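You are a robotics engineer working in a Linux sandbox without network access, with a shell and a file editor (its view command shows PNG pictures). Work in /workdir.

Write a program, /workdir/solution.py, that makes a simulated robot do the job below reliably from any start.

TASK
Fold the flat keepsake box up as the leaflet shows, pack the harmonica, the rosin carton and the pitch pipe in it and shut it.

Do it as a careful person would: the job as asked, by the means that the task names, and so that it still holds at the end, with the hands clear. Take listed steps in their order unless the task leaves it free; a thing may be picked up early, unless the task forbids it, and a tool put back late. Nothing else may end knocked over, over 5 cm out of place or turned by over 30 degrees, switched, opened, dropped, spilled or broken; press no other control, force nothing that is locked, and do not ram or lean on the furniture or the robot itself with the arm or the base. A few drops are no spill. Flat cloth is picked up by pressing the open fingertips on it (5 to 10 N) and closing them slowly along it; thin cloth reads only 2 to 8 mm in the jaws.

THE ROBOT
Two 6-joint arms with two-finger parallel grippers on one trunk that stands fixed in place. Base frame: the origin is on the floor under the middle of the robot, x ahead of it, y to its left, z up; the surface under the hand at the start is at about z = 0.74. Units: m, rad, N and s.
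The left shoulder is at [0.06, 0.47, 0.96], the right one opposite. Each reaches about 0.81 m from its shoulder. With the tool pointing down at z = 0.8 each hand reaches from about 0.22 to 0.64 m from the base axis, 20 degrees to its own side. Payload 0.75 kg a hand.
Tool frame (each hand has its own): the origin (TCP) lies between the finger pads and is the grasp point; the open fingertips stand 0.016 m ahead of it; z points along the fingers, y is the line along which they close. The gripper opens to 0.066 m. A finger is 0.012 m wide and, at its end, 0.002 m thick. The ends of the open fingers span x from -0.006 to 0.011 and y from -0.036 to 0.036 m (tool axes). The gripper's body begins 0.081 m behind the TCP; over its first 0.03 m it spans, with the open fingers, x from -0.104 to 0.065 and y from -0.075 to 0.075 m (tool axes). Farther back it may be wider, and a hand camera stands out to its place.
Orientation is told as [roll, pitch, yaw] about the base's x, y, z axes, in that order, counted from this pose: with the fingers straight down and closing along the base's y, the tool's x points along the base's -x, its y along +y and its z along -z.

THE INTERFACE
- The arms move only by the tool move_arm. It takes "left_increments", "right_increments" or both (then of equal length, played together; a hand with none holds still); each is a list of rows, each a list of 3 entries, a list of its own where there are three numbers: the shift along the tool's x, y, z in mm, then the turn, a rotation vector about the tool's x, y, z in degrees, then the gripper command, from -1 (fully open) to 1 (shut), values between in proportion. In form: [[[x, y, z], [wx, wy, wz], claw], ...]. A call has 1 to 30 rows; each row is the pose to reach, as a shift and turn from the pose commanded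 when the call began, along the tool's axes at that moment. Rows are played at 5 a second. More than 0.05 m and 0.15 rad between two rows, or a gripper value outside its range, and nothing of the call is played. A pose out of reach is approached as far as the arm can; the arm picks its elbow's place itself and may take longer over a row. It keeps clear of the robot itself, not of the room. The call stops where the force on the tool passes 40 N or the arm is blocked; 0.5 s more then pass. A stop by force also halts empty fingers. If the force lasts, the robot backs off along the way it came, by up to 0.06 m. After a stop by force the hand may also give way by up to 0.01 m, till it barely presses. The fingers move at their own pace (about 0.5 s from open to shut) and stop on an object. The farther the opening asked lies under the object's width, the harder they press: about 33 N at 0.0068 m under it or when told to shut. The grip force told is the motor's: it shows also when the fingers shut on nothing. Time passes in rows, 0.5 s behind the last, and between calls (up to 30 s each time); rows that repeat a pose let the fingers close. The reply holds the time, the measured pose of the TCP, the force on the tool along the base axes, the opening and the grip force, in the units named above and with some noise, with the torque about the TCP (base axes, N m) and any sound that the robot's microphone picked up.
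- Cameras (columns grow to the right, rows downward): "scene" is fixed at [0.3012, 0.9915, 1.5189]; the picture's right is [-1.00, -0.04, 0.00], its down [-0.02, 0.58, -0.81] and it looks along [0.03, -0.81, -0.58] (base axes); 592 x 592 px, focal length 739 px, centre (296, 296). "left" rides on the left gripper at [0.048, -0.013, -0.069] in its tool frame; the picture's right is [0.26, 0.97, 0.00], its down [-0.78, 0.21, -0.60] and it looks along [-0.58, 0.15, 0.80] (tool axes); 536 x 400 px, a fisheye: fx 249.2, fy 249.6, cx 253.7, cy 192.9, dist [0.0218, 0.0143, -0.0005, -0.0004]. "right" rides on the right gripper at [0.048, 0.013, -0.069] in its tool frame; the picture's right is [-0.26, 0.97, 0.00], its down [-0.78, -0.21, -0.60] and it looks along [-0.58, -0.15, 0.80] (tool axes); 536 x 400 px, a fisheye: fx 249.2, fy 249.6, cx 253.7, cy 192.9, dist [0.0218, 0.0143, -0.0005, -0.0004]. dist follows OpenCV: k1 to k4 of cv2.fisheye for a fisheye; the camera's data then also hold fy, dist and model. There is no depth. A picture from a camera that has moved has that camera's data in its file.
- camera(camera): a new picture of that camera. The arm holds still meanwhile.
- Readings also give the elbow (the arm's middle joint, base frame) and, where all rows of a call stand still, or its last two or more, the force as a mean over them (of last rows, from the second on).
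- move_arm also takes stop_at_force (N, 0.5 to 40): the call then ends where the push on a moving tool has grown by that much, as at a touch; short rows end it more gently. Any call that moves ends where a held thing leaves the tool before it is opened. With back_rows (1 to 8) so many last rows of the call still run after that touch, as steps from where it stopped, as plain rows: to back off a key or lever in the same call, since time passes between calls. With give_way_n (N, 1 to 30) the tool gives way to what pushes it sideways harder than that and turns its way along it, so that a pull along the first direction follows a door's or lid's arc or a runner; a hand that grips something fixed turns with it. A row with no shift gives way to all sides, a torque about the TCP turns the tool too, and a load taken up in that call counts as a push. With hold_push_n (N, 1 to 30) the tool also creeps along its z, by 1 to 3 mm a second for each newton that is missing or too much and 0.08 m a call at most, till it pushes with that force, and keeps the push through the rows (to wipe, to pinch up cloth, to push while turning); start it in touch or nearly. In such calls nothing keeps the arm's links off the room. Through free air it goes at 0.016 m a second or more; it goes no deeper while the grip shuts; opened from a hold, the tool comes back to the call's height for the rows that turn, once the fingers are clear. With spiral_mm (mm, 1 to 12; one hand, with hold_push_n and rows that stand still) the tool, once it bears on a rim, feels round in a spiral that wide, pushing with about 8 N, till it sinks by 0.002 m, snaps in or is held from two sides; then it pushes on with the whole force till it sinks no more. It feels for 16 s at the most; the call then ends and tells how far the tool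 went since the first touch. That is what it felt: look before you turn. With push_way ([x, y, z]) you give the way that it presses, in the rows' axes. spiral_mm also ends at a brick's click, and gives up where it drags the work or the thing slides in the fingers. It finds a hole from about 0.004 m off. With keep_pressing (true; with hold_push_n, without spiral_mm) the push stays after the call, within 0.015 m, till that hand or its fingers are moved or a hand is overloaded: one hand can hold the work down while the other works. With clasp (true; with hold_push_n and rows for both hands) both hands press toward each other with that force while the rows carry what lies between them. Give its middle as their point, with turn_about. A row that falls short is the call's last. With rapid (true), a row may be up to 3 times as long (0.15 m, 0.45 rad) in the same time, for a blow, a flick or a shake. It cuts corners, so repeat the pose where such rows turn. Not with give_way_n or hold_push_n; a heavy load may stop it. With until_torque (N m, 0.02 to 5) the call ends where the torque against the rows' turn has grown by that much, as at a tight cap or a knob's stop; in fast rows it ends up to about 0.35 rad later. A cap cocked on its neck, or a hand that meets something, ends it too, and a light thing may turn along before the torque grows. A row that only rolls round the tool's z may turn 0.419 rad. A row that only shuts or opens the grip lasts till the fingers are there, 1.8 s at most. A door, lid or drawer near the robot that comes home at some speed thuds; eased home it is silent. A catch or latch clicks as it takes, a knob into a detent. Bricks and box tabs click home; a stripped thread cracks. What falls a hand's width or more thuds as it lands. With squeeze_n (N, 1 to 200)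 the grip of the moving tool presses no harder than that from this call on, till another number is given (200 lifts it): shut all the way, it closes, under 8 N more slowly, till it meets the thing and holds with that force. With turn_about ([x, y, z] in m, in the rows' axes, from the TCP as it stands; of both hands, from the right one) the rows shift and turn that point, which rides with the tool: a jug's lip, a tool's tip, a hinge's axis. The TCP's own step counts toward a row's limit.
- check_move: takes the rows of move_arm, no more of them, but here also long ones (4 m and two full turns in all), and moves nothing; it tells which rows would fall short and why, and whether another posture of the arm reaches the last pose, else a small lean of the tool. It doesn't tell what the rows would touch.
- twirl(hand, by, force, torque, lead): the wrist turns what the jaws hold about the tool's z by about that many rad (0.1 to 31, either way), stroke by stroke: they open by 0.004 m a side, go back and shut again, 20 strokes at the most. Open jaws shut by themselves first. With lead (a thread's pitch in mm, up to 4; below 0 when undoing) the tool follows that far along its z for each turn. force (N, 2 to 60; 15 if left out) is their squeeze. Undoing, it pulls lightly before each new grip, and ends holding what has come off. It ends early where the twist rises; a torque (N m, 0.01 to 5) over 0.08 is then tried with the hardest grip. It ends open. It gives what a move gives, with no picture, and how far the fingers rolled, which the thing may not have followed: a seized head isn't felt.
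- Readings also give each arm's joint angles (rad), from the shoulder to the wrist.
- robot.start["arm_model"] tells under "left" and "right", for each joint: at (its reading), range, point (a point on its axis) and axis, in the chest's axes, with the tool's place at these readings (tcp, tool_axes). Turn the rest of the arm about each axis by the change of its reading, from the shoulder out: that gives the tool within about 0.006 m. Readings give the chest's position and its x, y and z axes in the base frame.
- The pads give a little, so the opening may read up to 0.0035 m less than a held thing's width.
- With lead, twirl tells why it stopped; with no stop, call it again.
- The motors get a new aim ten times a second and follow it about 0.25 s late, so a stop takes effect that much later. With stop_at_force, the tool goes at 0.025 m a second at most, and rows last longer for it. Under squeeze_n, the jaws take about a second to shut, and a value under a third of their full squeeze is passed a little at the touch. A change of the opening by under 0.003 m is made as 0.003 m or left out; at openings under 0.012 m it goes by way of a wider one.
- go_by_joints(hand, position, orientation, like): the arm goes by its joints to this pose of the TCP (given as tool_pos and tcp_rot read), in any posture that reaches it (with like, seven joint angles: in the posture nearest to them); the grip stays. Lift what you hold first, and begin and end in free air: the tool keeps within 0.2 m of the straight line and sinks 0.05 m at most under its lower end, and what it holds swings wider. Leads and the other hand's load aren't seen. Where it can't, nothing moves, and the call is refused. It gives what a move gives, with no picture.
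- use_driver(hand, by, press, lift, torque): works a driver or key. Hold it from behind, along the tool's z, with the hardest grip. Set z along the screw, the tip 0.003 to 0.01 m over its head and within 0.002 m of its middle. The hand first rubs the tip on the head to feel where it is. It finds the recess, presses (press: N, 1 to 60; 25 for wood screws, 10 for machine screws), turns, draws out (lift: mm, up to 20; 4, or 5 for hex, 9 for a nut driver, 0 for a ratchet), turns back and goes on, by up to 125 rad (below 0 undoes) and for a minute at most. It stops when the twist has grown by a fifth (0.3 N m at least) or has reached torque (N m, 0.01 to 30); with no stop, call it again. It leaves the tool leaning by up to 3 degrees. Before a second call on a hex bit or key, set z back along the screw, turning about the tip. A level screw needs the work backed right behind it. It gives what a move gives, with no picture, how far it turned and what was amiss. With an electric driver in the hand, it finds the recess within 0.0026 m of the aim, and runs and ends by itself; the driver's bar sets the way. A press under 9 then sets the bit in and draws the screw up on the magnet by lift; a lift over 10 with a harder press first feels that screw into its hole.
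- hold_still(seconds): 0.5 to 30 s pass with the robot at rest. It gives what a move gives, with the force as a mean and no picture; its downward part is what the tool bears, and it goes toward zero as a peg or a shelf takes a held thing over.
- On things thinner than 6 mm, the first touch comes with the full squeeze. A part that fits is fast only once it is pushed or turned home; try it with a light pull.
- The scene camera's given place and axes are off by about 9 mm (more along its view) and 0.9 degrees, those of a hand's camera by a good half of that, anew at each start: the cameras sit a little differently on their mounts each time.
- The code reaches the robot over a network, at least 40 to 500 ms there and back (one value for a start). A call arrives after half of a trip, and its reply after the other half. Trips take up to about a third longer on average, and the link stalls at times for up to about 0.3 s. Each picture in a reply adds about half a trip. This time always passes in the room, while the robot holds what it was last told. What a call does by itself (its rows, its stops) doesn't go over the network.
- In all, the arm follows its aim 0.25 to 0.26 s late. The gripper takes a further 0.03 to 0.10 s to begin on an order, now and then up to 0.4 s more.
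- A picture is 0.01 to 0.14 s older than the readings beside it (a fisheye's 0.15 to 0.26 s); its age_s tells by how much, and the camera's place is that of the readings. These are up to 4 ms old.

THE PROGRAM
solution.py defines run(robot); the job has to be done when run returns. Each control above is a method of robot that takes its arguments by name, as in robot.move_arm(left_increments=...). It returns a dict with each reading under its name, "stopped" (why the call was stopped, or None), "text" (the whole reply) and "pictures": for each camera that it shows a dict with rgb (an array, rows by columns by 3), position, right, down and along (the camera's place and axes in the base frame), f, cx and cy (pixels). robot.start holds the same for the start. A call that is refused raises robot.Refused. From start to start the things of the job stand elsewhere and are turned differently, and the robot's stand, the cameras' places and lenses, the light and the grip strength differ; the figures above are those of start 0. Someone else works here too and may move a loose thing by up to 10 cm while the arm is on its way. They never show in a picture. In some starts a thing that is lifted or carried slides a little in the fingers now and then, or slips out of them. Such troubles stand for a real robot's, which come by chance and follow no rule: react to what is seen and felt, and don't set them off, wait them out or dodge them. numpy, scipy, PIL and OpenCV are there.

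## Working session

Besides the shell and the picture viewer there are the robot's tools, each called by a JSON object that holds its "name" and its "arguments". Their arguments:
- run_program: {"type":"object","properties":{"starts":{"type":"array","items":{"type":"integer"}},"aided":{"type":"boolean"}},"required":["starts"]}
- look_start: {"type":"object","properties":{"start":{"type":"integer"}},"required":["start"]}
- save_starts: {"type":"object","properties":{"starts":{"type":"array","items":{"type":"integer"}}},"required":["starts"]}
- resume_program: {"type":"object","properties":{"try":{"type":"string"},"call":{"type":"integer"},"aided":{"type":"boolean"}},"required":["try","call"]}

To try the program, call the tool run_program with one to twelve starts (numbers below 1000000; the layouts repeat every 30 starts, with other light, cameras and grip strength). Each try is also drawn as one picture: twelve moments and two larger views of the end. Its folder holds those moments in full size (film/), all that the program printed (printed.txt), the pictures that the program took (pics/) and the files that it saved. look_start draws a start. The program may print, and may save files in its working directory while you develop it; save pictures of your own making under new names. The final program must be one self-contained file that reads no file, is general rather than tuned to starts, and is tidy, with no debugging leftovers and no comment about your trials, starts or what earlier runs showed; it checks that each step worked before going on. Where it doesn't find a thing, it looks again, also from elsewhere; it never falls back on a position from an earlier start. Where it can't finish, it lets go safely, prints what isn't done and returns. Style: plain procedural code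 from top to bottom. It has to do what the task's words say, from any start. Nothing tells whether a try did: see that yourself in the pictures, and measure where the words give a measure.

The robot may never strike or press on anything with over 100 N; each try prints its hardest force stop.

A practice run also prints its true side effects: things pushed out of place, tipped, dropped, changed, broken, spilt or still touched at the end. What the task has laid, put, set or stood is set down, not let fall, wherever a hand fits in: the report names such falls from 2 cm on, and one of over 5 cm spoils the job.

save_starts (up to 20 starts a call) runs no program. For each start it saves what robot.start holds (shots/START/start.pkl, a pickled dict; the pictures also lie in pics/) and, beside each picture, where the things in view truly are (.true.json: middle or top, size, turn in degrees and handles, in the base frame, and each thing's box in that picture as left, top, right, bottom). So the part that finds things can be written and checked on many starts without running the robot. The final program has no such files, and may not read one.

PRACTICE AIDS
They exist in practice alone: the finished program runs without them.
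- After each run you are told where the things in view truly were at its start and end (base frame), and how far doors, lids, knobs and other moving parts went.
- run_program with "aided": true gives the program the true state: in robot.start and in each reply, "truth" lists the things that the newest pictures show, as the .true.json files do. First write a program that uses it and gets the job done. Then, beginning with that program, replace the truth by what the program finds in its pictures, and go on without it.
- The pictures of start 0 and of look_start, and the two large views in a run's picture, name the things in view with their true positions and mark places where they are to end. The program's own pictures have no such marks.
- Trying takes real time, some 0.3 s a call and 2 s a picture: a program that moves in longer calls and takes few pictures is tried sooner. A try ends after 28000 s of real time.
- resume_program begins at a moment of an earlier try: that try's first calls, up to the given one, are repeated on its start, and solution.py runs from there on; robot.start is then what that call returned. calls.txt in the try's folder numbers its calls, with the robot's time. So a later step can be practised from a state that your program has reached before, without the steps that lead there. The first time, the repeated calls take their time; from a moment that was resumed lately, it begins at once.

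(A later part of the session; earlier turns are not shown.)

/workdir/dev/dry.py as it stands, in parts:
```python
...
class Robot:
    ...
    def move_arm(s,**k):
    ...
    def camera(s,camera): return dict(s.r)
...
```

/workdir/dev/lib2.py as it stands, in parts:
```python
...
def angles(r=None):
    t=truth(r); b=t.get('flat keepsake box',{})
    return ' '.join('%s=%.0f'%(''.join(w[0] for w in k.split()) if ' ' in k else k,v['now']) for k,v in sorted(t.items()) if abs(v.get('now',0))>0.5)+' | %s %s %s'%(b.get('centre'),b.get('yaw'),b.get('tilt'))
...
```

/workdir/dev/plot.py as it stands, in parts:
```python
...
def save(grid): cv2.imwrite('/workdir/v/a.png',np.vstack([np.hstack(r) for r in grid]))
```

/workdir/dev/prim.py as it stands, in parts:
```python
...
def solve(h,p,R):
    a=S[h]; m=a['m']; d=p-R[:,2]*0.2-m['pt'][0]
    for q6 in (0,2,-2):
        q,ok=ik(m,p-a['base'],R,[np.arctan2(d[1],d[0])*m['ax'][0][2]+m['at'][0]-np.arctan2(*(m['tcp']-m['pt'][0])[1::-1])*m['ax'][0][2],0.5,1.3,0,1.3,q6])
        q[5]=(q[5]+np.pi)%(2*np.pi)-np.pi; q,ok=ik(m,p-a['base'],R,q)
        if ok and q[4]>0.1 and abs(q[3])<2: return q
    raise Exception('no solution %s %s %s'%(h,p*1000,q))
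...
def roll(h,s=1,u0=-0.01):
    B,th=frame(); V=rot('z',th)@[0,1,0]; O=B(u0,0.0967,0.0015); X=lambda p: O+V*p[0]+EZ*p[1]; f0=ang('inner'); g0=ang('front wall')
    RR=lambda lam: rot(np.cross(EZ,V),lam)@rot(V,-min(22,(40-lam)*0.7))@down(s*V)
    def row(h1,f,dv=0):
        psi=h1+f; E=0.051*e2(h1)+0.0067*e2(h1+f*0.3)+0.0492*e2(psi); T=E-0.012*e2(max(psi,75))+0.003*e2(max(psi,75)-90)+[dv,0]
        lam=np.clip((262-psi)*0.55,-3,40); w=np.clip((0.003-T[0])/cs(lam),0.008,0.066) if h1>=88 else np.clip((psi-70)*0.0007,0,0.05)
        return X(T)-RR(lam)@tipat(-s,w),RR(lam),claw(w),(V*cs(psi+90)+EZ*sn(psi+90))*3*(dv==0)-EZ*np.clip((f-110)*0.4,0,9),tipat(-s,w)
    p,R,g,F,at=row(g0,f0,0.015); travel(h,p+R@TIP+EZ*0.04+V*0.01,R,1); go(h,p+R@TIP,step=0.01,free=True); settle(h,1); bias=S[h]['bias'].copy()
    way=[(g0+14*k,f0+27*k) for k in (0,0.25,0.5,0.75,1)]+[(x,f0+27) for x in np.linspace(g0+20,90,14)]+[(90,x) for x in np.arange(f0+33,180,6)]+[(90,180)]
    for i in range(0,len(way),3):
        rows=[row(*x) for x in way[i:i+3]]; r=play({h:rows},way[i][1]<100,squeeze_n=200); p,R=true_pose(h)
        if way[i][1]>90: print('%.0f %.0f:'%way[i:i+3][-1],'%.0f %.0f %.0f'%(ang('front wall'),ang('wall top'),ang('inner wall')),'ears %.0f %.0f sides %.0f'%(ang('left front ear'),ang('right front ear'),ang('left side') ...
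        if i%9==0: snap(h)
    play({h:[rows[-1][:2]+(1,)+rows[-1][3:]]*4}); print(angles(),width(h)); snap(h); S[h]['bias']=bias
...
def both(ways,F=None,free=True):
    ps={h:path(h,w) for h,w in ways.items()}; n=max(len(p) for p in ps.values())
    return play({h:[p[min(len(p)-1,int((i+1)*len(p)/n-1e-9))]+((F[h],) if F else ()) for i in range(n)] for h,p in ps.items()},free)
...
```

View /workdir/v/a.png

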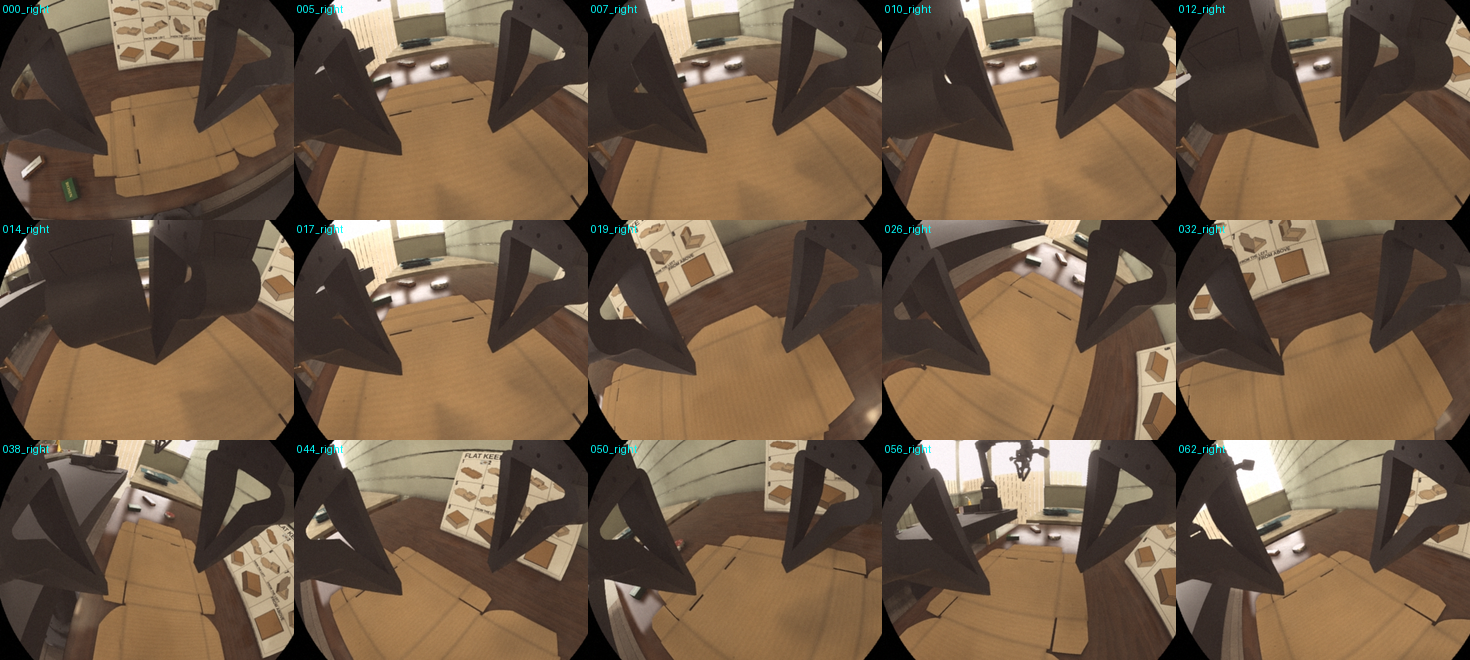

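```bash
mkdir -p /workdir/src; cd /workdir; grep -h -o "Exception.*out of reach.*" runs/*/printed.txt | cut -c1-330 | sort | uniq | head -5; grep -h "ODD\|STOPPED" runs/*/printed.txt | cut -c1-170 | sed 's/[0-9.-]\+/N/g' | sort | uniq -c | sort -rn | head -14
cat > src/1core.py <<'E'
"""Fold the keepsake box, pack the harmonica, the rosin carton and the pitch pipe, and shut it.

Box frame: u runs across the box away from the robot, v toward its front wall, z up from the table.
Lengths are in m, forces in N, joint angles in rad and all other angles in degrees.
"""
import re

import cv2
import numpy as np
from scipy.ndimage import map_coordinates
from scipy.spatial.transform import Rotation

TABLE = 0.74
CARD = 0.003
EX, EY, UP = np.eye(3)
ZERO = np.zeros(3)
HANDS = ('left', 'right')
FINGERS_DOWN = np.diag([-1.0, 1.0, -1.0])
OPEN = 0.066
TIP = np.array([0.0037, 0, 0.016])      # between the fingertips, in tool axes
WRIST = 0.2                             # from the wrist to the TCP
REACH = 0.588                           # from the shoulder to the wrist
JOINTS = [0, 1, 3, 4, 5, 6]
FRICTION = np.array([2.0, 12.6, 7.0, 3.0, 3.5, 3.5]) / 1000     # how far a joint trails its aim
SAG = np.array([0, 35, 18, 40, 10, 0]) / 1000                   # per m of lever under gravity
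STIFFNESS = np.array([86, 340, 290, 22, 75, 20.0])              # N m / rad

NOW = {}        # the robot and its newest reply
ARM = {}        # per hand: kinematics, calibration and last command
BOX = {}        # 'pose' (x, y, turn) and 'folds' (angle of each panel)


# ---------------------------------------------------------------- geometry

def sin(degrees):
    return np.sin(np.radians(degrees))


def cos(degrees):
    return np.cos(np.radians(degrees))


def norm(vector):
    return np.linalg.norm(vector)


def unit(vector):
    return vector / np.linalg.norm(vector, axis=-1, keepdims=True)


def matrix(rotvec):
    return cv2.Rodrigues(np.array(rotvec, float))[0]


def rotvec(R):
    return Rotation.from_matrix(R).as_rotvec()


def rot(axis, degrees):
    return matrix(unit(axis) * np.radians(degrees))


def down(closing):
    """The tool pointing straight down, its fingers closing along a level direction."""
    return np.array([np.cross(closing, -UP), closing, -UP]).T


def between(a, b, share):
    return a[0] + (b[0] - a[0]) * share, matrix(rotvec(b[1] @ a[1].T) * share) @ a[1]


def steps(a, b, step, turn):
    """How many rows of at most that step and turn lead from one pose to another."""
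    return int(max(norm(b[0] - a[0]) / step, norm(rotvec(b[1] @ a[1].T)) / turn)) + 1


def adjust(residuals, x, spread, scale, rounds=2):
    """Robust least squares with a prior of that spread round zero; gives x and its uncertainty."""
    for _ in range(rounds):
        r = residuals(x)
        J = np.array([residuals(x + 1e-4 * step) - r for step in np.diag(spread)]).T / 1e-4
        weight = 0.25 / (scale ** 2 + r ** 2)
        covariance = np.linalg.inv(J.T @ (J * weight[:, None]) + np.eye(len(x)))
        x = x - spread * (covariance @ (J.T @ (weight * r) + x / spread))
    return x, spread * np.sqrt(np.diag(covariance))


# ---------------------------------------------------------------- the arms

def forward(hand, q):
    """TCP position, tool axes and Jacobian at these joint angles."""
    arm = ARM[hand]
    R, shift, axes, points = np.eye(3), ZERO, [], []
    for axis, point, angle in zip(arm['axes'], arm['points'], q - arm['at']):
        axes.append(R @ axis)
        points.append(R @ point + shift)
        turn = matrix(axis * angle)
        shift, R = shift + R @ (point - turn @ point), R @ turn
    p = R @ arm['tcp'] + shift
    return p, R @ arm['tool'], np.vstack([np.cross(axes, p - points).T, np.transpose(axes)])


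def inverse(hand, p, R, q):
    """Joint angles near q for a pose, and whether the arm can take them."""
    for _ in range(40):
        here, axes, J = forward(hand, q)
        error = np.r_[p - here, rotvec(R @ axes.T)]
        if abs(error).max() < 1e-5:
            break
        step = np.linalg.solve(J.T @ J + 1e-6 * np.eye(6), J.T @ error)
        q = q + step * min(1, 0.3 / abs(step).max())
    low, high = ARM[hand]['range'].T
    return q, abs(error).max() < 1e-4 and (q > low + 0.03).all() and (q < high - 0.03).all() and q[2] > 0.4


def posture(hand, p, R):
    """Joint angles with the wrist unflipped for a true TCP pose, or None."""
    arm = ARM[hand]
    to_wrist, at_rest = p - WRIST * R[:, 2] - arm['shoulder'], arm['tcp'] - arm['shoulder']
    if norm(to_wrist) > REACH + 0.008:
        return None
    swing = arm['at'][0] + np.arctan2(at_rest[1], at_rest[0]) - np.arctan2(to_wrist[1], to_wrist[0])
    for roll in (0, 2, -2):
        q = inverse(hand, p - arm['base'], R, np.array([swing, 0.5, 1.3, 0, 1.3, roll]))[0]
        q[5] = (q[5] + np.pi) % (2 * np.pi) - np.pi
        q, good = inverse(hand, p - arm['base'], R, q)
        if good and q[4] > 0.1 and abs(q[3]) < 2:
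            return q
    return None


def clear_of_trunk(p, R):
    corners = [(x, y, z) for x, side, z in ((0.028, 0.075, -0.1), (-0.028, 0.075, -0.1), (-0.104, 0.024, -0.12),
                                            (0.065, 0.03, -0.08), (0, 0.03, -0.25)) for y in (side, -side)]
    return (p[0] + corners @ R[0]).min() > 0.18


def reachable(hand, poses):
    """Whether the fingertips can go through these poses one after the other."""
    arm = ARM[hand]
    poses = [(pose[0] - pose[1] @ TIP, pose[1]) for pose in poses]
    q = posture(hand, *poses[0])
    for p, R in poses:
        if q is None or not clear_of_trunk(p, R) or norm(p - WRIST * R[:, 2] - arm['shoulder']) > REACH + 0.008:
            return False
        q, good = inverse(hand, p - arm['base'], R, q)
        if not good or abs(q[5] - arm['offsets'][5]) > 2.95:
            return False
    return True


def read_pose(hand):
    reply = NOW['reply']
    turn = Rotation.from_euler('xyz', reply[hand + '_tcp_rot']).as_matrix()
    return np.array(reply[hand + '_tool_pos'], float), turn @ FINGERS_DOWN


def true_pose(hand):
    arm = ARM[hand]
    p, R, _ = forward(hand, arm['q'] + arm['offsets'])
    return p + arm['base'], R


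def finger(side, opening):
    """The tip of one finger, in tool axes."""
    return TIP + EY * side * opening / 2


def where(hand, tip=TIP):
    p, R = true_pose(hand)
    return p + R @ tip


def width(hand):
    return NOW['reply'][hand + '_grip_width']


def force(hand):
    return np.array(NOW['reply'][hand + '_ft_force'])


def set_up(robot):
    NOW.update(robot=robot, reply=robot.start)
    chest = np.array(robot.start['chest position'])
    for hand in HANDS:
        model = robot.start['arm_model'][hand]
        picture = robot.start['pictures'][hand]
        p, R = read_pose(hand)
        points = np.array(model['point'])[JOINTS] + chest
        arm = ARM[hand] = dict(
            at=np.array(model['at'])[JOINTS], range=np.array(model['range'])[JOINTS], points=points,
            axes=unit(np.array(model['axis'])[JOINTS]), shoulder=points[1], tcp=model['tcp'] + chest,
            tool=Rotation.from_matrix(np.transpose(model['tool_axes'])).as_matrix(),
            offsets=np.zeros(6), base=ZERO, bias=np.zeros(6), lag=np.zeros(6), strain=np.zeros(6),
            command=(p + 0.007 * UP, FINGERS_DOWN), opening=OPEN, carrying=False,
            mount=(R.T @ (picture['position'] - p),
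                   R.T @ np.c_[picture['right'], picture['down'], picture['along']]))
        arm['q'] = arm['wanted'] = inverse(hand, p, R, arm['at'])[0]
        arm['aim'] = true_pose(hand)


# ---------------------------------------------------------------- moving

def row(point, R, opening, push=ZERO, tip=TIP):
    """One step of a move: that tip at that point, pushing with that force."""
    return point - R @ tip, R, opening, push, tip


def commands(hand, rows):
    """The poses to command so that the soft joints bring the tool where the rows want it."""
    arm = ARM[hand]
    q, lag, result = arm['wanted'], arm['lag'], []
    for p, R, opening, push, tip in rows:
        goal, good = inverse(hand, p - arm['base'], R, q + arm['offsets'])
        if not good:
            raise RuntimeError(f'the {hand} hand cannot reach {np.round(p, 3)}')
        goal = goal - arm['offsets']
        lag, q = np.clip(lag + (goal - q) / 0.0007, -1, 1), goal
        J = forward(hand, q)[2]
        strain = (J[:3].T @ push + J[3:].T @ np.cross(R @ tip, push)) / STIFFNESS
        lag, arm['strain'] = np.clip(lag + (strain - arm['strain']) / 0.002, -1, 1), strain
        if push[2] < 0:     # in touch, the lead given against friction would add to the push
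            extra = np.linalg.solve(J.T, STIFFNESS * lag * FRICTION)[2] * min(1, -push[2] / 10)
            strain = strain - (J[2] + np.cross(R @ tip, UP) @ J[3:]) * extra / STIFFNESS
        pose = forward(hand, q + strain + lag * FRICTION + SAG * J[2] + arm['bias'])[:2]
        result.append(pose + (dict(opening=opening, wanted=q, lag=lag, aim=(p, R)),))
    return result


def subdivide(plans):
    """Split the commands of both hands alike where a step is too long for one row."""
    last = {hand: ARM[hand]['command'] for hand in plans}
    result = {hand: [] for hand in plans}
    for i in range(max(map(len, plans.values()))):
        goal = {hand: plan[min(i, len(plan) - 1)] for hand, plan in plans.items()}
        count = max(steps(last[hand], goal[hand], 0.045, 0.14) for hand in plans)
        for hand in plans:
            result[hand] += [between(last[hand], goal[hand], (k + 1) / count) + goal[hand][2:] for k in range(count)]
        last = goal
    return result


def play(moves, free=False, **options):
    """Play the rows of one or both hands; False if a force stopped them.

    After a move through free air, what is left of the error corrects later commands.
    """
    plans = {hand: commands(hand, rows) for hand, rows in moves.items()}
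    while all(plans.values()):
        plans = subdivide(plans)
        increments = {}
        for hand, plan in plans.items():
            p0, R0 = ARM[hand]['command']
            increments[hand + '_increments'] = [
                [(R0.T @ (p - p0) * 1000).tolist(), np.degrees(rotvec(R0.T @ R)).tolist(),
                 float(np.clip(1 - 2 * state['opening'] / OPEN, -1, 1))] for p, R, state in plan[:30]]
        reply = NOW['reply'] = NOW['robot'].move_arm(**increments, **options)
        for hand in HANDS:
            ARM[hand]['q'] = inverse(hand, *read_pose(hand), np.array(reply[hand + '_joint angles'])[JOINTS])[0]
        for hand, plan in plans.items():
            p, R, state = plan[:30][-1]
            ARM[hand].update(state, command=(p, R))
            if reply['stopped']:
                ARM[hand].update(command=read_pose(hand), wanted=ARM[hand]['q'], aim=true_pose(hand))
        done = 30
        if reply['stopped']:
            if 'held thing' not in reply['stopped'] or any(ARM[hand]['carrying'] for hand in plans):
                return False
            done = max(1, int(re.search(r'row (\d+)', reply['stopped']).group(1)) - 1)
        plans = {hand: plan[done:] for hand, plan in plans.items()}
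    if free:
        for hand in moves:
            arm = ARM[hand]
            arm['bias'] = arm['bias'] + 0.8 * np.where(abs(arm['lag']) > 0.99, arm['wanted'] - arm['q'], 0)
            arm['wanted'] = arm['q']
    return True


def path(hand, poses, step=0.025, tip=TIP, push=ZERO):
    """Rows along straight lines through poses (point, axes, opening); None keeps what was."""
    arm = ARM[hand]
    here, opening, rows = (arm['aim'][0] + arm['aim'][1] @ tip, arm['aim'][1]), arm['opening'], []
    for point, R, asked in poses:
        goal = np.array(point, float), here[1] if R is None else R
        opening = opening if asked is None else asked
        count = steps(here, goal, step, 0.1)
        rows += [row(*between(here, goal, (k + 1) / count), opening, push, tip) for k in range(count)]
        here = goal
    return rows


def go(hand, point, R=None, opening=None, step=0.025, tip=TIP, free=False):
    return play({hand: path(hand, [(point, R, opening)], step, tip)}, free)


def stay(hand, opening=None, count=2, push=ZERO, free=False, **options):
    arm = ARM[hand]
    opening = arm['opening'] if opening is None else opening
    return play({hand: [arm['aim'] + (opening, push, TIP)] * count}, free, **options)


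def arrive(hand, point, R=None, opening=None, step=0.025, tip=TIP):
    """Go to a pose in free air and take out what is left of the error."""
    return go(hand, point, R, opening, step, tip, True) and stay(hand, free=True)


def press(hand, newtons):
    arm = ARM[hand]
    return play({hand: [arm['aim'] + (arm['opening'], -UP * newtons * k / 4, TIP) for k in (1, 2, 3, 4)]})


def bear(hand, rows, target=27, **options):
    """Play rows while pressing down, and steer that press toward the target; True once it is near."""
    arm = ARM[hand]
    rows = [(p, R, opening, push - UP * arm['press'], tip) for p, R, opening, push, tip in rows]
    if play({hand: rows}, **options):
        change = np.clip(0.7 * min(target - force(hand)[2], 34 - norm(force(hand))), -7, 7)
    else:
        change, arm['overloaded'] = -5, True
    arm['press'] = np.clip(arm['press'] + change, 5, 50)
    return abs(target - force(hand)[2]) < 4


def within_reach(hand, step):
    """The same row, drawn level toward the shoulder as far as the arm's length asks."""
    p, R = step[:2]
    to_wrist = p - WRIST * R[:, 2] - ARM[hand]['shoulder']
    level = to_wrist * [1, 1, 0]
    excess = norm(level) - np.sqrt(max(REACH ** 2 - to_wrist[2] ** 2, 0.01))
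    return (p - unit(level) * max(excess, 0),) + step[1:]


def lift(hand, height, opening=None):
    """Leave a touch gently and rise by that much."""
    start = where(hand)
    rows = path(hand, [(start + 0.008 * UP, None, opening)], 0.003)
    rows += [within_reach(hand, row(start + z * UP, *rows[-1][1:3]))
             for z in np.linspace(0.008, height, int(height / 0.025) + 2)[1:]]
    return play({hand: rows})


def travel(hand, point, R, opening=None, tip=TIP, clear=0.09):
    """Rise to a clear height over the table, swing over by the joints and come down to a pose."""
    arm = ARM[hand]
    opening = arm['opening'] if opening is None else opening
    here, point = where(hand, tip), np.array(point, float)
    floor = TABLE + clear
    rows = path(hand, [(np.r_[here[:2], max(here[2], floor)], None, None)], tip=tip)
    rows = [within_reach(hand, step) for step in rows]
    top = np.r_[point[:2], max(point[2], floor)]
    first = inverse(hand, rows[-1][0] - arm['base'], rows[-1][1], arm['wanted'] + arm['offsets'])[0]
    last = posture(hand, *within_reach(hand, row(top, R, opening, tip=tip))[:2])
    if last is None:
        raise RuntimeError(f'the {hand} hand cannot get over {np.round(point, 3)}')
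    count = int(abs((last - first) * [1.5, 1.5, 1.5, 1, 1, 1]).max() / 0.12) + 1
    for k in range(count):
        p, axes, _ = forward(hand, first + (last - first) * (k + 1) / count)
        p = p + arm['base']
        p[2] = max(p[2], floor - (axes @ tip)[2])
        while k < count - 1 and not clear_of_trunk(p, axes):
            p[0] += 0.004
        rows.append(within_reach(hand, (p, axes, opening, ZERO, tip)))
    count = int((top[2] - point[2]) / 0.025) + 1
    rows += [within_reach(hand, row(top + (point - top) * (k + 1) / count, R, opening, tip=tip)) for k in range(count)]
    if not play({hand: rows}, True) and not arm['carrying']:
        raise RuntimeError(f'the {hand} hand met something on its way')


def park(hand, clear=0.2):
    side = 1 if hand == 'left' else -1
    travel(hand, [0.3, 0.3 * side if side > 0 else -0.42, TABLE + max(clear, 0.24)], FINGERS_DOWN, OPEN, clear=clear)
E
```

```text
Exception([l for l in r['text'].split('\n') if 'out of reach' in l])
Exception: ["right hand out of reach, approached as far as the arm can: row 1 (row 1: the arm would meet the robot's body; short by 0.005 m and 0.017 rad)"]
Exception: ["right hand out of reach, approached as far as the arm can: row 1 (row 1: the arm would meet the robot's body; short by 0.006 m and 0.052 rad)"]
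Exception: ["right hand out of reach, approached as far as the arm can: row 1 (row 1: the arm would meet the robot's body; short by 0.009 m and 0.035 rad)"]
Exception: ["right hand out of reach, approached as far as the arm can: row 1 (row 1: the arm would meet the robot's body; short by 0.017 m and 0.017 rad)"]
     24 STOPPED stopped in row N (right hand): the force on the tool passed its limit at N N (the readings are from after the stop); the commanded pose is now the measured one
     24 STOPPED stopped in row N (right hand): the force on the tool passed its limit at N N (the reading [N, N, N]
      8 STOPPED stopped in row N (right hand): the held thing left the tool; the commanded pose is now the measured one
      3 STOPPED stopped in row N (right hand): the held thing left the tool; the commanded pose is now the [N, N, N]
      2 STOPPED stopped in row N (right hand): the arm was blocked (hand on something outside); the comman [N, N, N]
      1 STOPPED stopped in row N (left hand): the held thing left the tool; the commanded pose is now the  [N, N, N]
```

```bash
cd /workdir; cat > src/2see.py <<'E'


# ---------------------------------------------------------------- the box as hinged panels

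SIDES = {1: 'far', -1: 'near'}
ENDS = {1: 'front', -1: 'back'}


def mirrored(half):
    return half + [(-u, v) for u, v in half[::-1]]


def list_panels():
    """Each panel's parent, a point on its hinge, the way out from the hinge, and its flat outline."""
    panels = {
        'floor': (None, (0, 0), (0, 1), mirrored([(0.0915, -0.0965), (0.0915, 0.0967)])),
        'front wall': ('floor', (0, 0.0967), (0, 1), mirrored([(0.093, 0.0967), (0.093, 0.1477)])),
        'wall top': ('front wall', (0, 0.1477), (0, 1), mirrored([(0.0895, 0.1477), (0.0895, 0.1544)])),
        'inner wall': ('wall top', (0, 0.1544), (0, 1), mirrored(
            [(0.0895, 0.1544), (0.0864, 0.2036), (0.0676, 0.2036), (0.0676, 0.2076), (0.034, 0.2076), (0.034, 0.2036)])),
        'back wall': ('floor', (0, -0.0965), (0, -1), mirrored([(0.093, -0.0965), (0.093, -0.1475)])),
        'lid': ('back wall', (0, -0.1475), (0, -1), mirrored([(0.087, -0.1475), (0.087, -0.33)])),
        'flap': ('lid', (0, -0.33), (0, -1), mirrored([(0.08, -0.33), (0.0695, -0.372)]))}
    wall = np.array([(0.0915, -0.0932), (0.143, -0.0932), (0.143, 0.0932), (0.0915, 0.0932)])
    ear = np.array([(0.0945, 0.0932), (0.141, 0.0932), (0.141, 0.135), (0.132, 0.1525), (0.0945, 0.1525)])
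    wing = np.array([(0.087, -0.154), (0.108, -0.165), (0.12, -0.18), (0.1295, -0.2), (0.1295, -0.307),
                     (0.087, -0.3225)])
    for su, side in SIDES.items():
        panels[side + ' side'] = ('floor', (su * 0.0915, 0), (su, 0), wall * [su, 1])
        panels[side + ' wing'] = ('lid', (su * 0.087, 0), (su, 0), wing * [su, 1])
        for sv, end in ENDS.items():
            panels[f'{side} {end} ear'] = (side + ' side', (0, sv * 0.0932), (0, sv), ear * [su, sv])
    return panels


def list_rim():
    """Points round all panels: panel number, flat place, direction of the edge, distance from a corner."""
    rim = []
    for number, (_, _, _, outline) in enumerate(PANELS.values()):
        corners = np.c_[outline, np.full(len(outline), CARD / 2)]
        for a, b in zip(corners, np.roll(corners, -1, 0)):
            length = norm(b - a)
            for share in np.linspace(0, 1, int(length / 0.005) + 2)[:-1]:
                rim.append((number, a + (b - a) * share, unit(b - a), length * min(share, 1 - share)))
    return [np.array(column) for column in zip(*rim)]


PANELS = list_panels()
RIM_PANEL, RIM_PLACE, RIM_ALONG, RIM_FROM_CORNER = list_rim()


def placed(pose, folds, flat, panel):
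    """Where points of the flat layout, each on its numbered panel, are on the folded box."""
    frames = {None: (rot(UP, pose[2]), np.r_[pose[:2], TABLE])}
    for name, (parent, hinge, out, _) in PANELS.items():
        R, shift = frames[parent]
        hinge, turn = np.array([*hinge, CARD / 2]), matrix(np.radians(folds[name]) * np.array([out[1], -out[0], 0]))
        frames[name] = R @ turn, shift + R @ (hinge - turn @ hinge)
    turns, shifts = (np.array([frames[name][k] for name in PANELS])[panel] for k in (0, 1))
    return np.einsum('nij,nj->ni', turns, flat) + shifts


def box_axes():
    return rot(UP, BOX['pose'][2]).T[:2]


def at(u, v, z):
    return np.r_[BOX['pose'][:2], TABLE] + rot(UP, BOX['pose'][2]) @ [u, v, z]


# ---------------------------------------------------------------- pictures

def project(view, points):
    x, y, z = np.moveaxis((points - view['eye']) @ view['axes'], -1, 0)
    r = np.hypot(x, y) + 1e-12
    angle = np.arctan2(r, z)
    k, square = view['dist'], angle ** 2
    angle = angle * (1 + square * (k[0] + square * (k[1] + square * (k[2] + square * k[3]))))
    return np.stack([view['cx'] + view['f'] * angle * x / r, view['cy'] + view['fy'] * angle * y / r], -1)


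def sample(image, pixels):
    return map_coordinates(image, [pixels[..., 1], pixels[..., 0]], order=1)


def nudged(view, change):
    return dict(view, eye=view['eye'] + change[:3], axes=matrix(change[3:6]) @ view['axes'])


def make_view(hand, picture):
    """A hand's picture with its camera's place and a map of how yellow, as card is, each pixel looks."""
    p, R = true_pose(hand)
    eye, axes = ARM[hand]['mount']
    rgb = picture['rgb'].astype(np.float32)
    soft = cv2.GaussianBlur(rgb, (0, 0), 1.2) + 8
    return dict(picture, hand=hand, q=ARM[hand]['q'], opening=width(hand), eye=p + R @ eye, axes=R @ axes,
                rgb=cv2.GaussianBlur(rgb, (0, 0), 0.7), yellow=np.log(soft[..., 1] / soft[..., 2]))


def take_view(hand):
    stay(hand)
    return make_view(hand, NOW['robot'].camera(camera=hand)['pictures'][hand])


def mask_fingers(view, margin):
    """Note which pixels of that hand's camera are free of its open fingers."""
    eye, axes = ARM[view['hand']]['mount']
    blade = [(0, 0, 16), (10, 0, 16), (10, 2, 16), (0, 2, 16), (-25, 6, -54), (20, 5, -34), (20, 24, -34),
             (-25, 33, -54), (20, 33, -54), (20, 6, -54)]
    root = [(x, y, z) for x, z in ((20, -28), (28, -33), (31, -42), (28, -52), (22, -80), (-25, -80), (-27, -50))
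            for y in (5, 33)]
    rows, columns = np.indices(view['yellow'].shape)
    hidden = (np.hypot(columns - view['cx'], rows - view['cy']) > 272).astype(np.uint8)
    hidden[[0, -1]] = hidden[:, [0, -1]] = 1
    share = np.linspace(0, 1, 7)[:, None, None, None]
    for side in (-1, 1):
        for corners in (blade, root):
            corners = (np.array(corners) / 1000 + EY * OPEN / 2) * [1, side, 1]
            points = (corners[:, None] * share + corners[None] * (1 - share)).reshape(-1, 3)
            pixels = project(dict(view, eye=eye, axes=axes), points)
            cv2.fillConvexPoly(hidden, cv2.convexHull(pixels.astype(np.int32)), 1)
    ARM[view['hand']]['free'] = 1 - cv2.dilate(hidden, np.ones((2 * margin + 1,) * 2, np.uint8)).astype(np.float32)


def card_votes(view):
    """+1 where a pixel shows card, -1 where it does not, 0 where it cannot tell."""
    arm = ARM[view['hand']]
    table, card = arm['yellows']
    return np.clip(((view['yellow'] - table) / (card - table) - 0.45) * 5, -1, 1) * arm['free']


def table_map(view, image, low, high, cell, height=CARD):
    """An image laid onto the table, rows along x and columns along y."""
    x, y = np.meshgrid(np.arange(low[0], high[0], cell), np.arange(low[1], high[1], cell), indexing='ij')
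    pixels = project(view, np.dstack([x, y, np.full(x.shape, TABLE + height)])).astype(np.float32)
    return cv2.remap(image, pixels, None, cv2.INTER_LINEAR)


def paint(shape, faces):
    image = np.zeros(shape, np.uint8)
    for face in faces:
        for number in range(len(PANELS)):
            cv2.fillPoly(image, [np.round(face[RIM_PANEL == number] * 8).astype(np.int32)], 1, shift=3)
    return image


def silhouette(view, pose, folds):
    faces = [project(view, placed(pose, folds, RIM_PLACE + z * UP, RIM_PANEL)) for z in (-CARD / 2, CARD / 2)]
    image = paint(view['yellow'].shape, faces + [(faces[0] + faces[1]) / 2])
    return cv2.morphologyEx(image, cv2.MORPH_CLOSE, np.ones((3, 3), np.uint8)).astype(np.float32), faces


def search_pose(view, pose, folds, radius, turns):
    """The pose within that radius and those turns whose shadow on the table covers the most card."""
    cell = 0.003
    rays = placed(pose, folds, RIM_PLACE, RIM_PANEL) - view['eye']
    drop = np.maximum(-rays[:, 2:], 0.04)
    shadow = (view['eye'] + rays * (view['eye'][2] - TABLE - CARD) / drop)[:, :2] - pose[:2]
    shadows = [np.clip(shadow @ rot(UP, turn)[:2, :2].T, -0.5, 0.5) for turn in turns]
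    low, high = np.min(shadows, (0, 1)), np.max(shadows, (0, 1))
    votes = table_map(view, card_votes(view), pose[:2] + low - radius, pose[:2] + high + radius, cell)
    best = (-np.inf, pose)
    for turn, outline in zip(turns, shadows):
        template = paint(((high - low) / cell).astype(int), [((outline - low) / cell)[:, ::-1]])
        scores = cv2.matchTemplate(votes, template.astype(np.float32), cv2.TM_CCORR)
        shifts = np.dstack(np.indices(scores.shape)) * cell - radius
        scores = scores - 600 * np.linalg.norm(shifts, axis=2) - abs(turn)
        if scores.max() > best[0]:
            best = scores.max(), pose + np.r_[shifts.reshape(-1, 2)[scores.argmax()], turn]
    return best[1]


def find_edges(view, pose, folds, window):
    """The box's outline points, with the nearest step from card to no card and whether there is one."""
    image, (below, above) = silhouette(view, pose, folds)
    along = project(view, placed(pose, folds, RIM_PLACE + 0.001 * RIM_ALONG, RIM_PANEL)) - (below + above) / 2
    out = unit(along[:, ::-1] * [1, -1] + 1e-9)
    out *= np.where(sample(image, above + 5 * out) > sample(image, above - 5 * out), -1, 1)[:, None]
    top_first = ((above - below) * out).sum(1) > 0
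    edge = np.where(top_first[:, None], above, below)
    free = ARM[view['hand']]['free']
    keep = (RIM_FROM_CORNER > 0.003) & (sample(image, edge - 1.5 * out) > 0.5)
    for distance in (1.7, 5):
        keep &= sample(image, edge + distance * out) < 0.3
    for distance in (-3, 3):
        keep &= sample(free, edge + distance * out) > 0.99
    edge, out = edge[keep], out[keep]
    offsets = np.arange(-window - 4, window + 4.1, 0.5)
    lines = edge[:, None] + offsets[:, None] * out[:, None]
    votes = np.cumsum(sample(card_votes(view), lines), 1)
    step = (2 * votes[:, 8:-8] - votes[:, :-16] - votes[:, 16:]) / 16
    index = (step - 0.3 * abs(offsets[8:-8]) / window).argmax(1)
    found = step[np.arange(len(step)), index] > 0.52
    rough = edge + offsets[8 + index, None] * out
    offsets = np.arange(-4, 4.1, 0.25)
    lines = rough[:, None] + offsets[:, None] * out[:, None]
    colours = np.dstack([sample(view['rgb'][..., k], lines) for k in range(3)])
    contrast = colours[:, :6].mean(1) - colours[:, -6:].mean(1)
    profile = (colours * contrast[:, None]).sum(2)
    slope = profile[:, :-4] - profile[:, 4:]
    slope = np.maximum(slope - 0.5 * slope.max(1, keepdims=True), 0) + 1e-9
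    seen = rough + (slope @ offsets[2:-2] / slope.sum(1))[:, None] * out
    flat = RIM_PLACE[keep] + np.where(top_first[keep], CARD / 2, CUT)[:, None] * UP
    return dict(flat=flat, panel=RIM_PANEL[keep], seen=seen, out=out, found=found)


CUT = -CARD / 2


def misses(view, pose, folds, edges):
    """By how many pixels each outline point lies off the step found for it."""
    pixels = project(view, placed(pose, folds, edges['flat'], edges['panel']))
    return ((pixels - edges['seen']) * edges['out']).sum(1) * edges['found']


def fit_box(view, pose, folds, doubts, slack=(0.001, 0.004), windows=(12, 6, 3, 3)):
    """Fit the pose and the folds that are in doubt (name: degrees) to the outline in one view."""
    spread = np.r_[[slack[0]] * 3, [slack[1]] * 3, 0.02, 0.02, 10, list(doubts.values())]

    def state(x):
        return nudged(view, x), pose + x[6:9], dict(folds, **{n: folds[n] + d for n, d in zip(doubts, x[9:])})

    x = np.zeros(len(spread))
    for window in windows:
        edges = find_edges(*state(x), window)
        x, error = adjust(lambda x: misses(*state(x), edges), x, spread, max(window / 4, 1))
    good = edges['found'] & (abs(misses(*state(x), edges)) < 2)
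    return dict(zip(('view', 'pose', 'folds'), state(x)), edges=dict(edges, found=good), share=good.sum() / (len(good) + 10),
                error=error[6:9], doubts=dict(zip(doubts, error[9:])))


# ---------------------------------------------------------------- calibration on the flat blank

FLAT = dict.fromkeys(PANELS, 0.0)


def find_blank(view, guess, radius, turns):
    """Fit the flat blank to a view whose camera is only roughly known."""
    pose = search_pose(view, guess, FLAT, radius, turns)
    return fit_box(view, pose, FLAT, {}, (0.01, 0.06), (24, 16, 10, 6, 3, 3))


def guess_yellows(view, low, high):
    """A first idea of how yellow table and card are, from a part of the table that shows both."""
    seen = table_map(view, ARM[view['hand']]['free'], low, high, 0.004) > 0.99
    ARM[view['hand']]['yellows'] = np.percentile(table_map(view, view['yellow'], low, high, 0.004)[seen], [25, 88])


def learn_yellows(fit):
    view = fit['view']
    image = silhouette(view, fit['pose'], FLAT)[0]
    free = ARM[view['hand']]['free'] > 0
    around = cv2.dilate(image, np.ones((31, 31))) > cv2.dilate(image, np.ones((7, 7)))
    ARM[view['hand']]['yellows'] = [np.median(view['yellow'][free & part]) for part in (around, image > 0)]
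E
cat > dev/off.py <<'E'
import sys,pickle,json,glob,time,os
import numpy as np, cv2
from PIL import Image
np.set_printoptions(suppress=True,precision=2,linewidth=200)
src=''.join(open(f).read() for f in sorted(glob.glob('/workdir/src/[1-8]*.py')))
exec(compile(src,'main','exec'),globals())
class Rob:
    def __init__(s,st): s.start=st
def shot(i):
    st=pickle.load(open(f'/workdir/shots/{i}/start.pkl','rb')); tr={t['name'].replace('flat keepsake box ',''):t for c in ('scene','left','right') for t in json.load(open(f'/workdir/shots/{i}/pics/000_{c}.true.json'))['things']}
    set_up(Rob(st)); return st,tr
def wrap(a): return (a+180)%360-180
def draw(fit,label=''):
    v=fit['view']; im=np.clip(v['rgb'],0,255).astype(np.uint8).copy(); im[ARM[v['hand']]['free']==0]//=2; e=fit['edges']
    P=project(v,placed(fit['pose'],fit['folds'],e['flat'],e['panel']))
    for p,g in zip(P,e['found']): cv2.circle(im,(int(round(p[0])),int(round(p[1]))),1,(0,255,255) if g else (255,0,0),-1)
    im=im[::-1,::-1].copy(); cv2.putText(im,label,(5,15),0,0.55,(0,255,0),2); return im
def sheet(ims,cols,scale=0.7,out='/workdir/v/a.png'):
    ims=[cv2.resize(i,None,fx=scale,fy=scale,interpolation=cv2.INTER_AREA) for i in ims]; ims+=[ims[0]*0]*(-len(ims)%cols)
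    Image.fromarray(np.vstack([np.hstack(ims[i:i+cols]) for i in range(0,len(ims),cols)])).save(out)
E
cat > /tmp/t1.py <<'E'
exec(open('/workdir/dev/off.py').read())
ims=[]
for i in range(30):
    st,tr=shot(i); t0=time.time(); v=make_view('right',st['pictures']['right']); mask_fingers(v,14); guess_yellows(v,(0.2,-0.55),(0.55,0.2)); y0=ARM['right']['yellows']
    f=find_blank(v,np.array([0.37,-0.13,0]),0.2,np.arange(-44,45,4)); learn_yellows(f); b=tr['flat keepsake box']
    print(i,(f['pose'][:2]-b['centre'][:2])*1000,'%.1f'%wrap(f['pose'][2]-b['yaw']+180),'share %.2f n %d'%(f['share'],len(f['edges']['found'])),y0,np.array(ARM['right']['yellows']),'%.1fs'%(time.time()-t0)); ims.append(draw(f,str(i)))
sheet(ims[:12],4)
E
python3 /tmp/t1.py
```

```text
Traceback (most recent call last):
  File "/tmp/t1.py", line 5, in <module>
    f=find_blank(v,np.array([0.37,-0.13,0]),0.2,np.arange(-44,45,4)); learn_yellows(f); b=tr['flat keepsake box']
  File "main", line 610, in find_blank
  File "main", line 536, in search_pose
cv2.error: OpenCV(4.12.0) /io/opencv/modules/imgproc/src/templmatch.cpp:1168: error: (-215:Assertion failed) (depth == CV_8U || depth == CV_32F) && type == _templ.type() && _img.dims() <= 2 in function 'matchTemplate'
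```

```bash
cd /workdir; python3 - <<'E'
import re
s=open('src/2see.py').read()
s=s.replace("return np.clip(((view['yellow'] - table) / (card - table) - 0.45) * 5, -1, 1) * arm['free']","return np.float32(np.clip(((view['yellow'] - table) / (card - table) - 0.45) * 5, -1, 1) * arm['free'])")
open('src/2see.py','w').write(s)
E
python3 /tmp/t1.py
```

```text
0 [7.   9.22] 3.8 share 0.74 n 179 [0.27 0.43] [0.24 0.42] 0.2s
1 [3.97 9.75] 3.4 share 0.94 n 147 [0.19 0.36] [0.18 0.34] 0.1s
2 [ -0.44 -14.15] 0.9 share 0.94 n 156 [0.21 0.38] [0.19 0.37] 0.1s
3 [0.29 2.75] -1.8 share 0.95 n 189 [0.18 0.35] [0.17 0.35] 0.2s
4 [ -0.98 -10.45] -1.8 share 0.93 n 211 [0.2  0.38] [0.2  0.37] 0.2s
5 [ 1.68 -0.71] 2.5 share 0.81 n 92 [0.35 0.41] [0.23 0.4 ] 0.1s
6 [ 6.03 10.19] 2.0 share 0.96 n 214 [0.21 0.37] [0.21 0.36] 0.1s
7 [-2.12  3.11] -0.5 share 0.96 n 216 [0.19 0.36] [0.18 0.35] 0.2s
8 [-3.59  3.05] 1.3 share 0.92 n 117 [0.2  0.36] [0.19 0.35] 0.1s
9 [1.37 0.46] 0.6 share 0.94 n 152 [0.2  0.36] [0.2  0.35] 0.1s
10 [ 4.21 -5.47] -3.2 share 0.94 n 171 [0.17 0.33] [0.19 0.32] 0.1s
11 [-2.61  2.39] -3.0 share 0.94 n 170 [0.18 0.36] [0.18 0.35] 0.1s
12 [-6.79  5.2 ] 0.3 share 0.93 n 156 [0.16 0.3 ] [0.16 0.29] 0.1s
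13 [ 3.23 -2.65] -2.6 share 0.95 n 177 [0.2  0.37] [0.18 0.36] 0.1s
14 [ 5.39 10.07] -2.4 share 0.91 n 125 [0.21 0.38] [0.2  0.37] 0.1s
15 [ 3.79 -1.65] 2.0 share 0.95 n 209 [0.24 0.42] [0.21 0.41] 0.2s
16 [ 0.55 -7.46] -2.1 share 0.95 n 172 [0.18 0.32] [0.17 0.31] 0.1s
17 [-7.   -0.98] 2.8 share 0.92 n 123 [0.17 0.31] [0.17 0.31] 0.1s
18 [ 3.77 -4.93] -1.5 share 0.95 n 195 [0.14 0.3 ] [0.15 0.29] 0.1s
19 [-1.63 -5.34] -3.8 share 0.95 n 199 [0.23 0.4 ] [0.21 0.39] 0.1s
20 [-1.96 12.2 ] 2.5 share 0.94 n 155 [0.2  0.38] [0.19 0.37] 0.1s
21 [-5.33  7.61] 1.4 share 0.84 n 148 [0.27 0.33] [0.16 0.32] 0.1s
22 [ 5.97 -0.2 ] -1.1 share 0.88 n 219 [0.24 0.41] [0.22 0.4 ] 0.1s
23 [3.64 3.86] -2.3 share 0.95 n 201 [0.14 0.33] [0.16 0.32] 0.1s
24 [ 2.32 -7.57] -1.3 share 0.95 n 175 [0.26 0.41] [0.23 0.4 ] 0.1s
25 [-0.2   2.59] -1.9 share 0.94 n 149 [0.2  0.37] [0.18 0.36] 0.1s
26 [-11.82   1.93] -4.2 share 0.92 n 149 [0.22 0.4 ] [0.22 0.38] 0.1s
27 [1.7  7.18] 4.4 share 0.94 n 185 [0.18 0.34] [0.16 0.33] 0.1s
28 [-7.84 20.36] 3.8 share 0.96 n 213 [0.19 0.38] [0.18 0.37] 0.1s
29 [ 4.13 -4.48] 1.6 share 0.55 n 126 [0.34 0.39] [0.22 0.38] 0.1s
```

```bash
cd /workdir; sed -i 's/\[25, 88\])/[12, 85])/' src/2see.py; cat > src/3cal.py <<'E'


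def finger_edges(opening):
    """Points on the fingers' outline in tool axes, each with a point farther along it and one inside."""
    tip, heel = np.array([[9.84, 0, 16], [0.07, 0, 16]]) / 1000
    edges = [(heel, np.array([-18, 4.97, -34]) / 1000, np.linspace(0.06, 0.8, 12)),
             (tip + 0.00189 * EY, np.array([15.9, 14.88, -14]) / 1000, np.linspace(0.1, 0.9, 12))]
    if opening > 0.06:
        edges.append((tip, heel, np.linspace(0.2, 0.8, 5)))
    points = np.array([[a + (b - a) * share, a + (b - a) * (share + 0.01), [0.002, 0.004, 0]]
                       for a, b, shares in edges for share in shares]) + [-0.0013, opening / 2, 0]
    return np.vstack([points, points * [1, -1, 1]]).transpose(1, 0, 2)


def fit_mount(hand, views):
    """Find how the camera really sits on the gripper, from the dark fingers seen against the card."""
    eye, axes = ARM[hand]['mount']
    cameras = [dict(view, eye=eye, axes=axes, light=view['rgb'][..., :2].sum(2)) for view in views]
    outlines = [finger_edges(view['opening']) for view in views]

    def measure(camera, outline, window):
        edge, ahead, inside = project(camera, outline)
        out = unit((ahead - edge)[:, ::-1] * [1, -1])
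        out *= np.sign(((edge - inside) * out).sum(1))[:, None]
        offsets = np.arange(-window - 1, window + 1.01, 0.25)
        light = sample(camera['light'], edge[:, None] + offsets[:, None] * out[:, None])
        rise = light[:, 8:] - light[:, :-8]
        weight = np.maximum(rise - 0.5 * rise.max(1, keepdims=True), 0) + 1e-9
        return edge + (weight @ offsets[4:-4] / weight.sum(1))[:, None] * out, out, rise.max(1) > 40

    def residuals(x):
        return np.concatenate([((project(nudged(camera, x), outline[0]) - seen) * out).sum(1)[found]
                               for camera, outline, (seen, out, found) in zip(cameras, outlines, marks)])

    best = (-1, None)
    for shift in np.vstack([ZERO, np.eye(3), -np.eye(3), [-1, 0, 1.5]]):
        x = np.r_[0.007 * shift, ZERO]
        for window in (20, 10, 4, 3):
            marks = [measure(nudged(camera, x), outline, window) for camera, outline in zip(cameras, outlines)]
            x = adjust(residuals, x, np.repeat([0.02, 0.012], 3), max(window / 5, 0.5), 4)[0]
        best = max(best, ((abs(residuals(x)) < 0.6).sum(), x), key=lambda entry: entry[0])
    camera = nudged(cameras[0], best[1])
    ARM[hand]['mount'] = camera['eye'], camera['axes']
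    return best[0] / sum(outline.shape[1] for outline in outlines)


def fit_arms(fits):
    """Find both arms' joint offsets and places, and the blank's pose, from views of the blank."""
    pose = np.median([fit['pose'] for fit in fits], 0)

    def camera(fit, x):
        hand = fit['view']['hand']
        x = x[3:18] if hand == 'left' else x[18:]
        p, R, _ = forward(hand, fit['view']['q'] + x[:6])
        eye, axes = ARM[hand]['mount']
        turn = matrix(x[12:])
        return dict(fit['view'], eye=p + x[6:9] + R @ (x[9:12] + turn @ eye), axes=R @ turn @ axes)

    def residuals(x):
        return np.concatenate([misses(camera(fit, x), pose + x[:3], FLAT, fit['edges'])[fit['edges']['found']]
                               for fit in fits])

    spread = np.r_[0.03, 0.03, 5, np.tile(np.repeat([0.03, 0.03, 0.004, 0.0015, 0.01], 3), 2)]
    x = np.zeros(33)
    for scale in (30, 8, 2, 1):
        x = adjust(residuals, x, spread, scale)[0]
    miss = np.median(abs(residuals(x)))
    BOX.update(pose=pose + x[:3], folds=dict(FLAT))
    for hand, own in zip(HANDS, (x[3:18], x[18:])):
        arm = ARM[hand]
        eye, axes = arm['mount']
        arm.update(offsets=own[:6], base=own[6:9], mount=(own[9:12] + matrix(own[12:]) @ eye, matrix(own[12:]) @ axes))
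        p, R, _ = forward(hand, arm['wanted'] + arm['offsets'])
        arm['aim'] = p + arm['base'], R
    return miss
E
cat > /tmp/t2.py <<'E'
exec(open('/workdir/dev/off.py').read())
import sys
def setreading(rd):
    NOW['reply']=rd
    for h in HANDS: ARM[h]['q']=inverse(h,*read_pose(h),np.array(rd[h+'_joint angles'])[JOINTS])[0]
for cut in (-0.0015,0,0.0015):
  CUT=cut
  for s_ in (19,16):
    L=pickle.load(open(f'/workdir/runs/006_start{s_}/log.pkl','rb')); st=L[0]; L=L[1:]; set_up(Rob(st)); t0=time.time()
    b=[t for t in st['truth'] if t['name']=='flat keepsake box'][0]
    v=make_view('right',st['pictures']['right']); mask_fingers(v,14); guess_yellows(v,(0.2,-0.55),(0.55,0.2)); f=find_blank(v,np.array([0.37,-0.13,0]),0.2,np.arange(-44,45,4)); learn_yellows(f); guess=f['pose']; fits=[]; rest=[]
    for h in ('right','left'):
        V=[r for r in L if h in r['pictures']]; views=[]
        for r in V[:3]: setreading(r['reading']); views.append(make_view(h,r['pictures'][h]))
        m0=ARM[h]['mount'][0]; sc=fit_mount(h,views); mask_fingers(views[0],4)
        if cut<0: print(s_,h,'mount',sc,(ARM[h]['mount'][0]-m0)*1000)
        for k,r in enumerate(V[6:]):
            setreading(r['reading']); v=make_view(h,r['pictures'][h])
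            if k==0: guess_yellows(v,guess[:2]-0.3,guess[:2]+0.3)
            f=find_blank(v,guess,0.07,np.arange(-12,13,3))
            if k==0: learn_yellows(f)
            if cut<0: print('%.2f'%f['share'],end=' ')
            if f['share']>0.6: (fits if k<9 else rest).append(f)
    miss=fit_arms(fits); print('\ncut',cut,s_,'miss %.2f'%miss,BOX['pose'],b['centre'],b['yaw'],'%.1fs'%(time.time()-t0))
    for h in HANDS:
        E=[]
        for f in rest:
            if f['view']['hand']!=h: continue
            ARM[h]['q']=f['view']['q']; p,R=true_pose(h); v=dict(f['view'],eye=p+R@ARM[h]['mount'][0],axes=R@ARM[h]['mount'][1])
            g=fit_box(v,BOX['pose'],FLAT,{}); E.append(np.r_[(g['pose']-BOX['pose'])*[1000,1000,1],(f['view']['eye']-v['eye'])[2]*1000])
        print('  ',h,np.degrees(ARM[h]['offsets']),ARM[h]['base']*1000,'held-out mean',np.mean(E,0),'sd',np.std(E,0))
E
python3 /tmp/t2.py
```

```text
19 right mount 0.9805194805194806 [-3.2  -2.63 -0.08]
0.86 0.91 0.87 0.94 0.93 0.91 0.77 0.93 0.92 0.90 0.93 0.90 0.86 0.91 0.91 0.85 0.93 0.63 0.93 0.92 0.77 0.93 19 left mount 0.9805194805194806 [ 0.38 -4.36 -7.88]
0.69 0.87 0.82 0.94 0.84 0.93 0.44 0.89 0.93 0.94 0.93 0.94 0.94 0.73 0.89 0.94 0.84 0.93 0.95 0.77 0.75 0.92 
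cut -0.0015 19 miss 0.30 [ 0.39 -0.02 -1.29] [0.386, -0.026, 0.741] 179.0 5.5s
   left [-2.05 -0.42  0.1   5.67  0.26  1.51] [ 0.32  2.52 -0.55] held-out mean [-0.28 -0.15 -0.07 -0.25] sd [0.44 1.34 0.09 1.4 ]
   right [-1.01 -0.54  0.35  3.69 -1.41 -2.62] [-0.55 -2.57 -1.25] held-out mean [0.2  2.04 0.07 0.45] sd [0.98 0.84 0.17 2.64]
16 right mount 0.987012987012987 [-2.8   4.66  1.2 ]
0.77 0.90 0.85 0.93 0.88 0.81 0.92 0.88 0.91 0.70 0.88 0.86 0.86 0.88 0.80 0.81 0.82 0.83 0.94 0.93 0.90 0.92 16 left mount 0.961038961038961 [-8.37  2.46 16.09]
0.32 0.78 0.88 0.90 0.82 0.92 0.93 0.92 0.92 0.87 0.92 0.80 0.91 0.92 0.95 0.90 0.89 0.89 0.92 0.96 0.93 0.83 
cut -0.0015 16 miss 0.23 [ 0.34 -0.03 16.  ] [0.344, -0.028, 0.741] -164.0 5.4s
   left [-0.4   0.15  0.04  0.76  0.07  0.34] [0.28 0.18 2.19] held-out mean [-0.23  0.16 -0.06  0.37] sd [0.68 1.13 0.12 0.39]
   right [ 0.31 -0.21  0.22 -0.36 -1.4  -1.26] [-0.3  -0.2  -0.98] held-out mean [-0.11  1.51  0.02  1.36] sd [0.71 0.75 0.14 1.38]

cut 0 19 miss 0.31 [ 0.39 -0.02 -1.29] [0.386, -0.026, 0.741] 179.0 5.2s
   left [-2.04 -0.42  0.1   5.67  0.26  1.51] [ 0.32  2.52 -0.53] held-out mean [-0.29  0.05 -0.07 -0.27] sd [0.43 1.27 0.09 1.55]
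   right [-1.01 -0.52  0.35  3.69 -1.41 -2.62] [-0.55 -2.58 -1.12] held-out mean [0.22 1.93 0.06 0.45] sd [0.99 0.87 0.17 2.65]

cut 0 16 miss 0.22 [ 0.34 -0.03 16.  ] [0.344, -0.028, 0.741] -164.0 5.3s
   left [-0.38  0.2   0.01  0.78  0.06  0.35] [0.27 0.07 2.46] held-out mean [-0.16  0.03 -0.06  0.36] sd [0.62 0.81 0.12 0.48]
   right [ 0.31 -0.21  0.27 -0.36 -1.43 -1.25] [-0.29 -0.09 -0.5 ] held-out mean [-0.11  1.48  0.02  1.25] sd [0.71 0.73 0.14 1.35]

cut 0.0015 19 miss 0.30 [ 0.39 -0.02 -1.27] [0.386, -0.026, 0.741] 179.0 5.2s
   left [-2.05 -0.42  0.1   5.68  0.26  1.51] [ 0.32  2.46 -0.5 ] held-out mean [-0.31  0.25 -0.07 -0.31] sd [0.41 1.16 0.1  1.68]
   right [-1.   -0.51  0.33  3.68 -1.4  -2.62] [-0.56 -2.51 -1.16] held-out mean [0.19 2.01 0.06 0.41] sd [0.97 0.98 0.17 2.68]

cut 0.0015 16 miss 0.22 [ 0.34 -0.03 15.99] [0.344, -0.028, 0.741] -164.0 5.2s
   left [-0.36  0.24 -0.02  0.79  0.04  0.35] [ 0.27 -0.05  2.73] held-out mean [-0.12 -0.04 -0.07  0.38] sd [0.54 0.56 0.13 0.54]
   right [ 0.31 -0.21  0.3  -0.35 -1.44 -1.23] [-0.28  0.03 -0.14] held-out mean [-0.13  1.53  0.01  1.15] sd [0.68 0.75 0.14 1.33]
```

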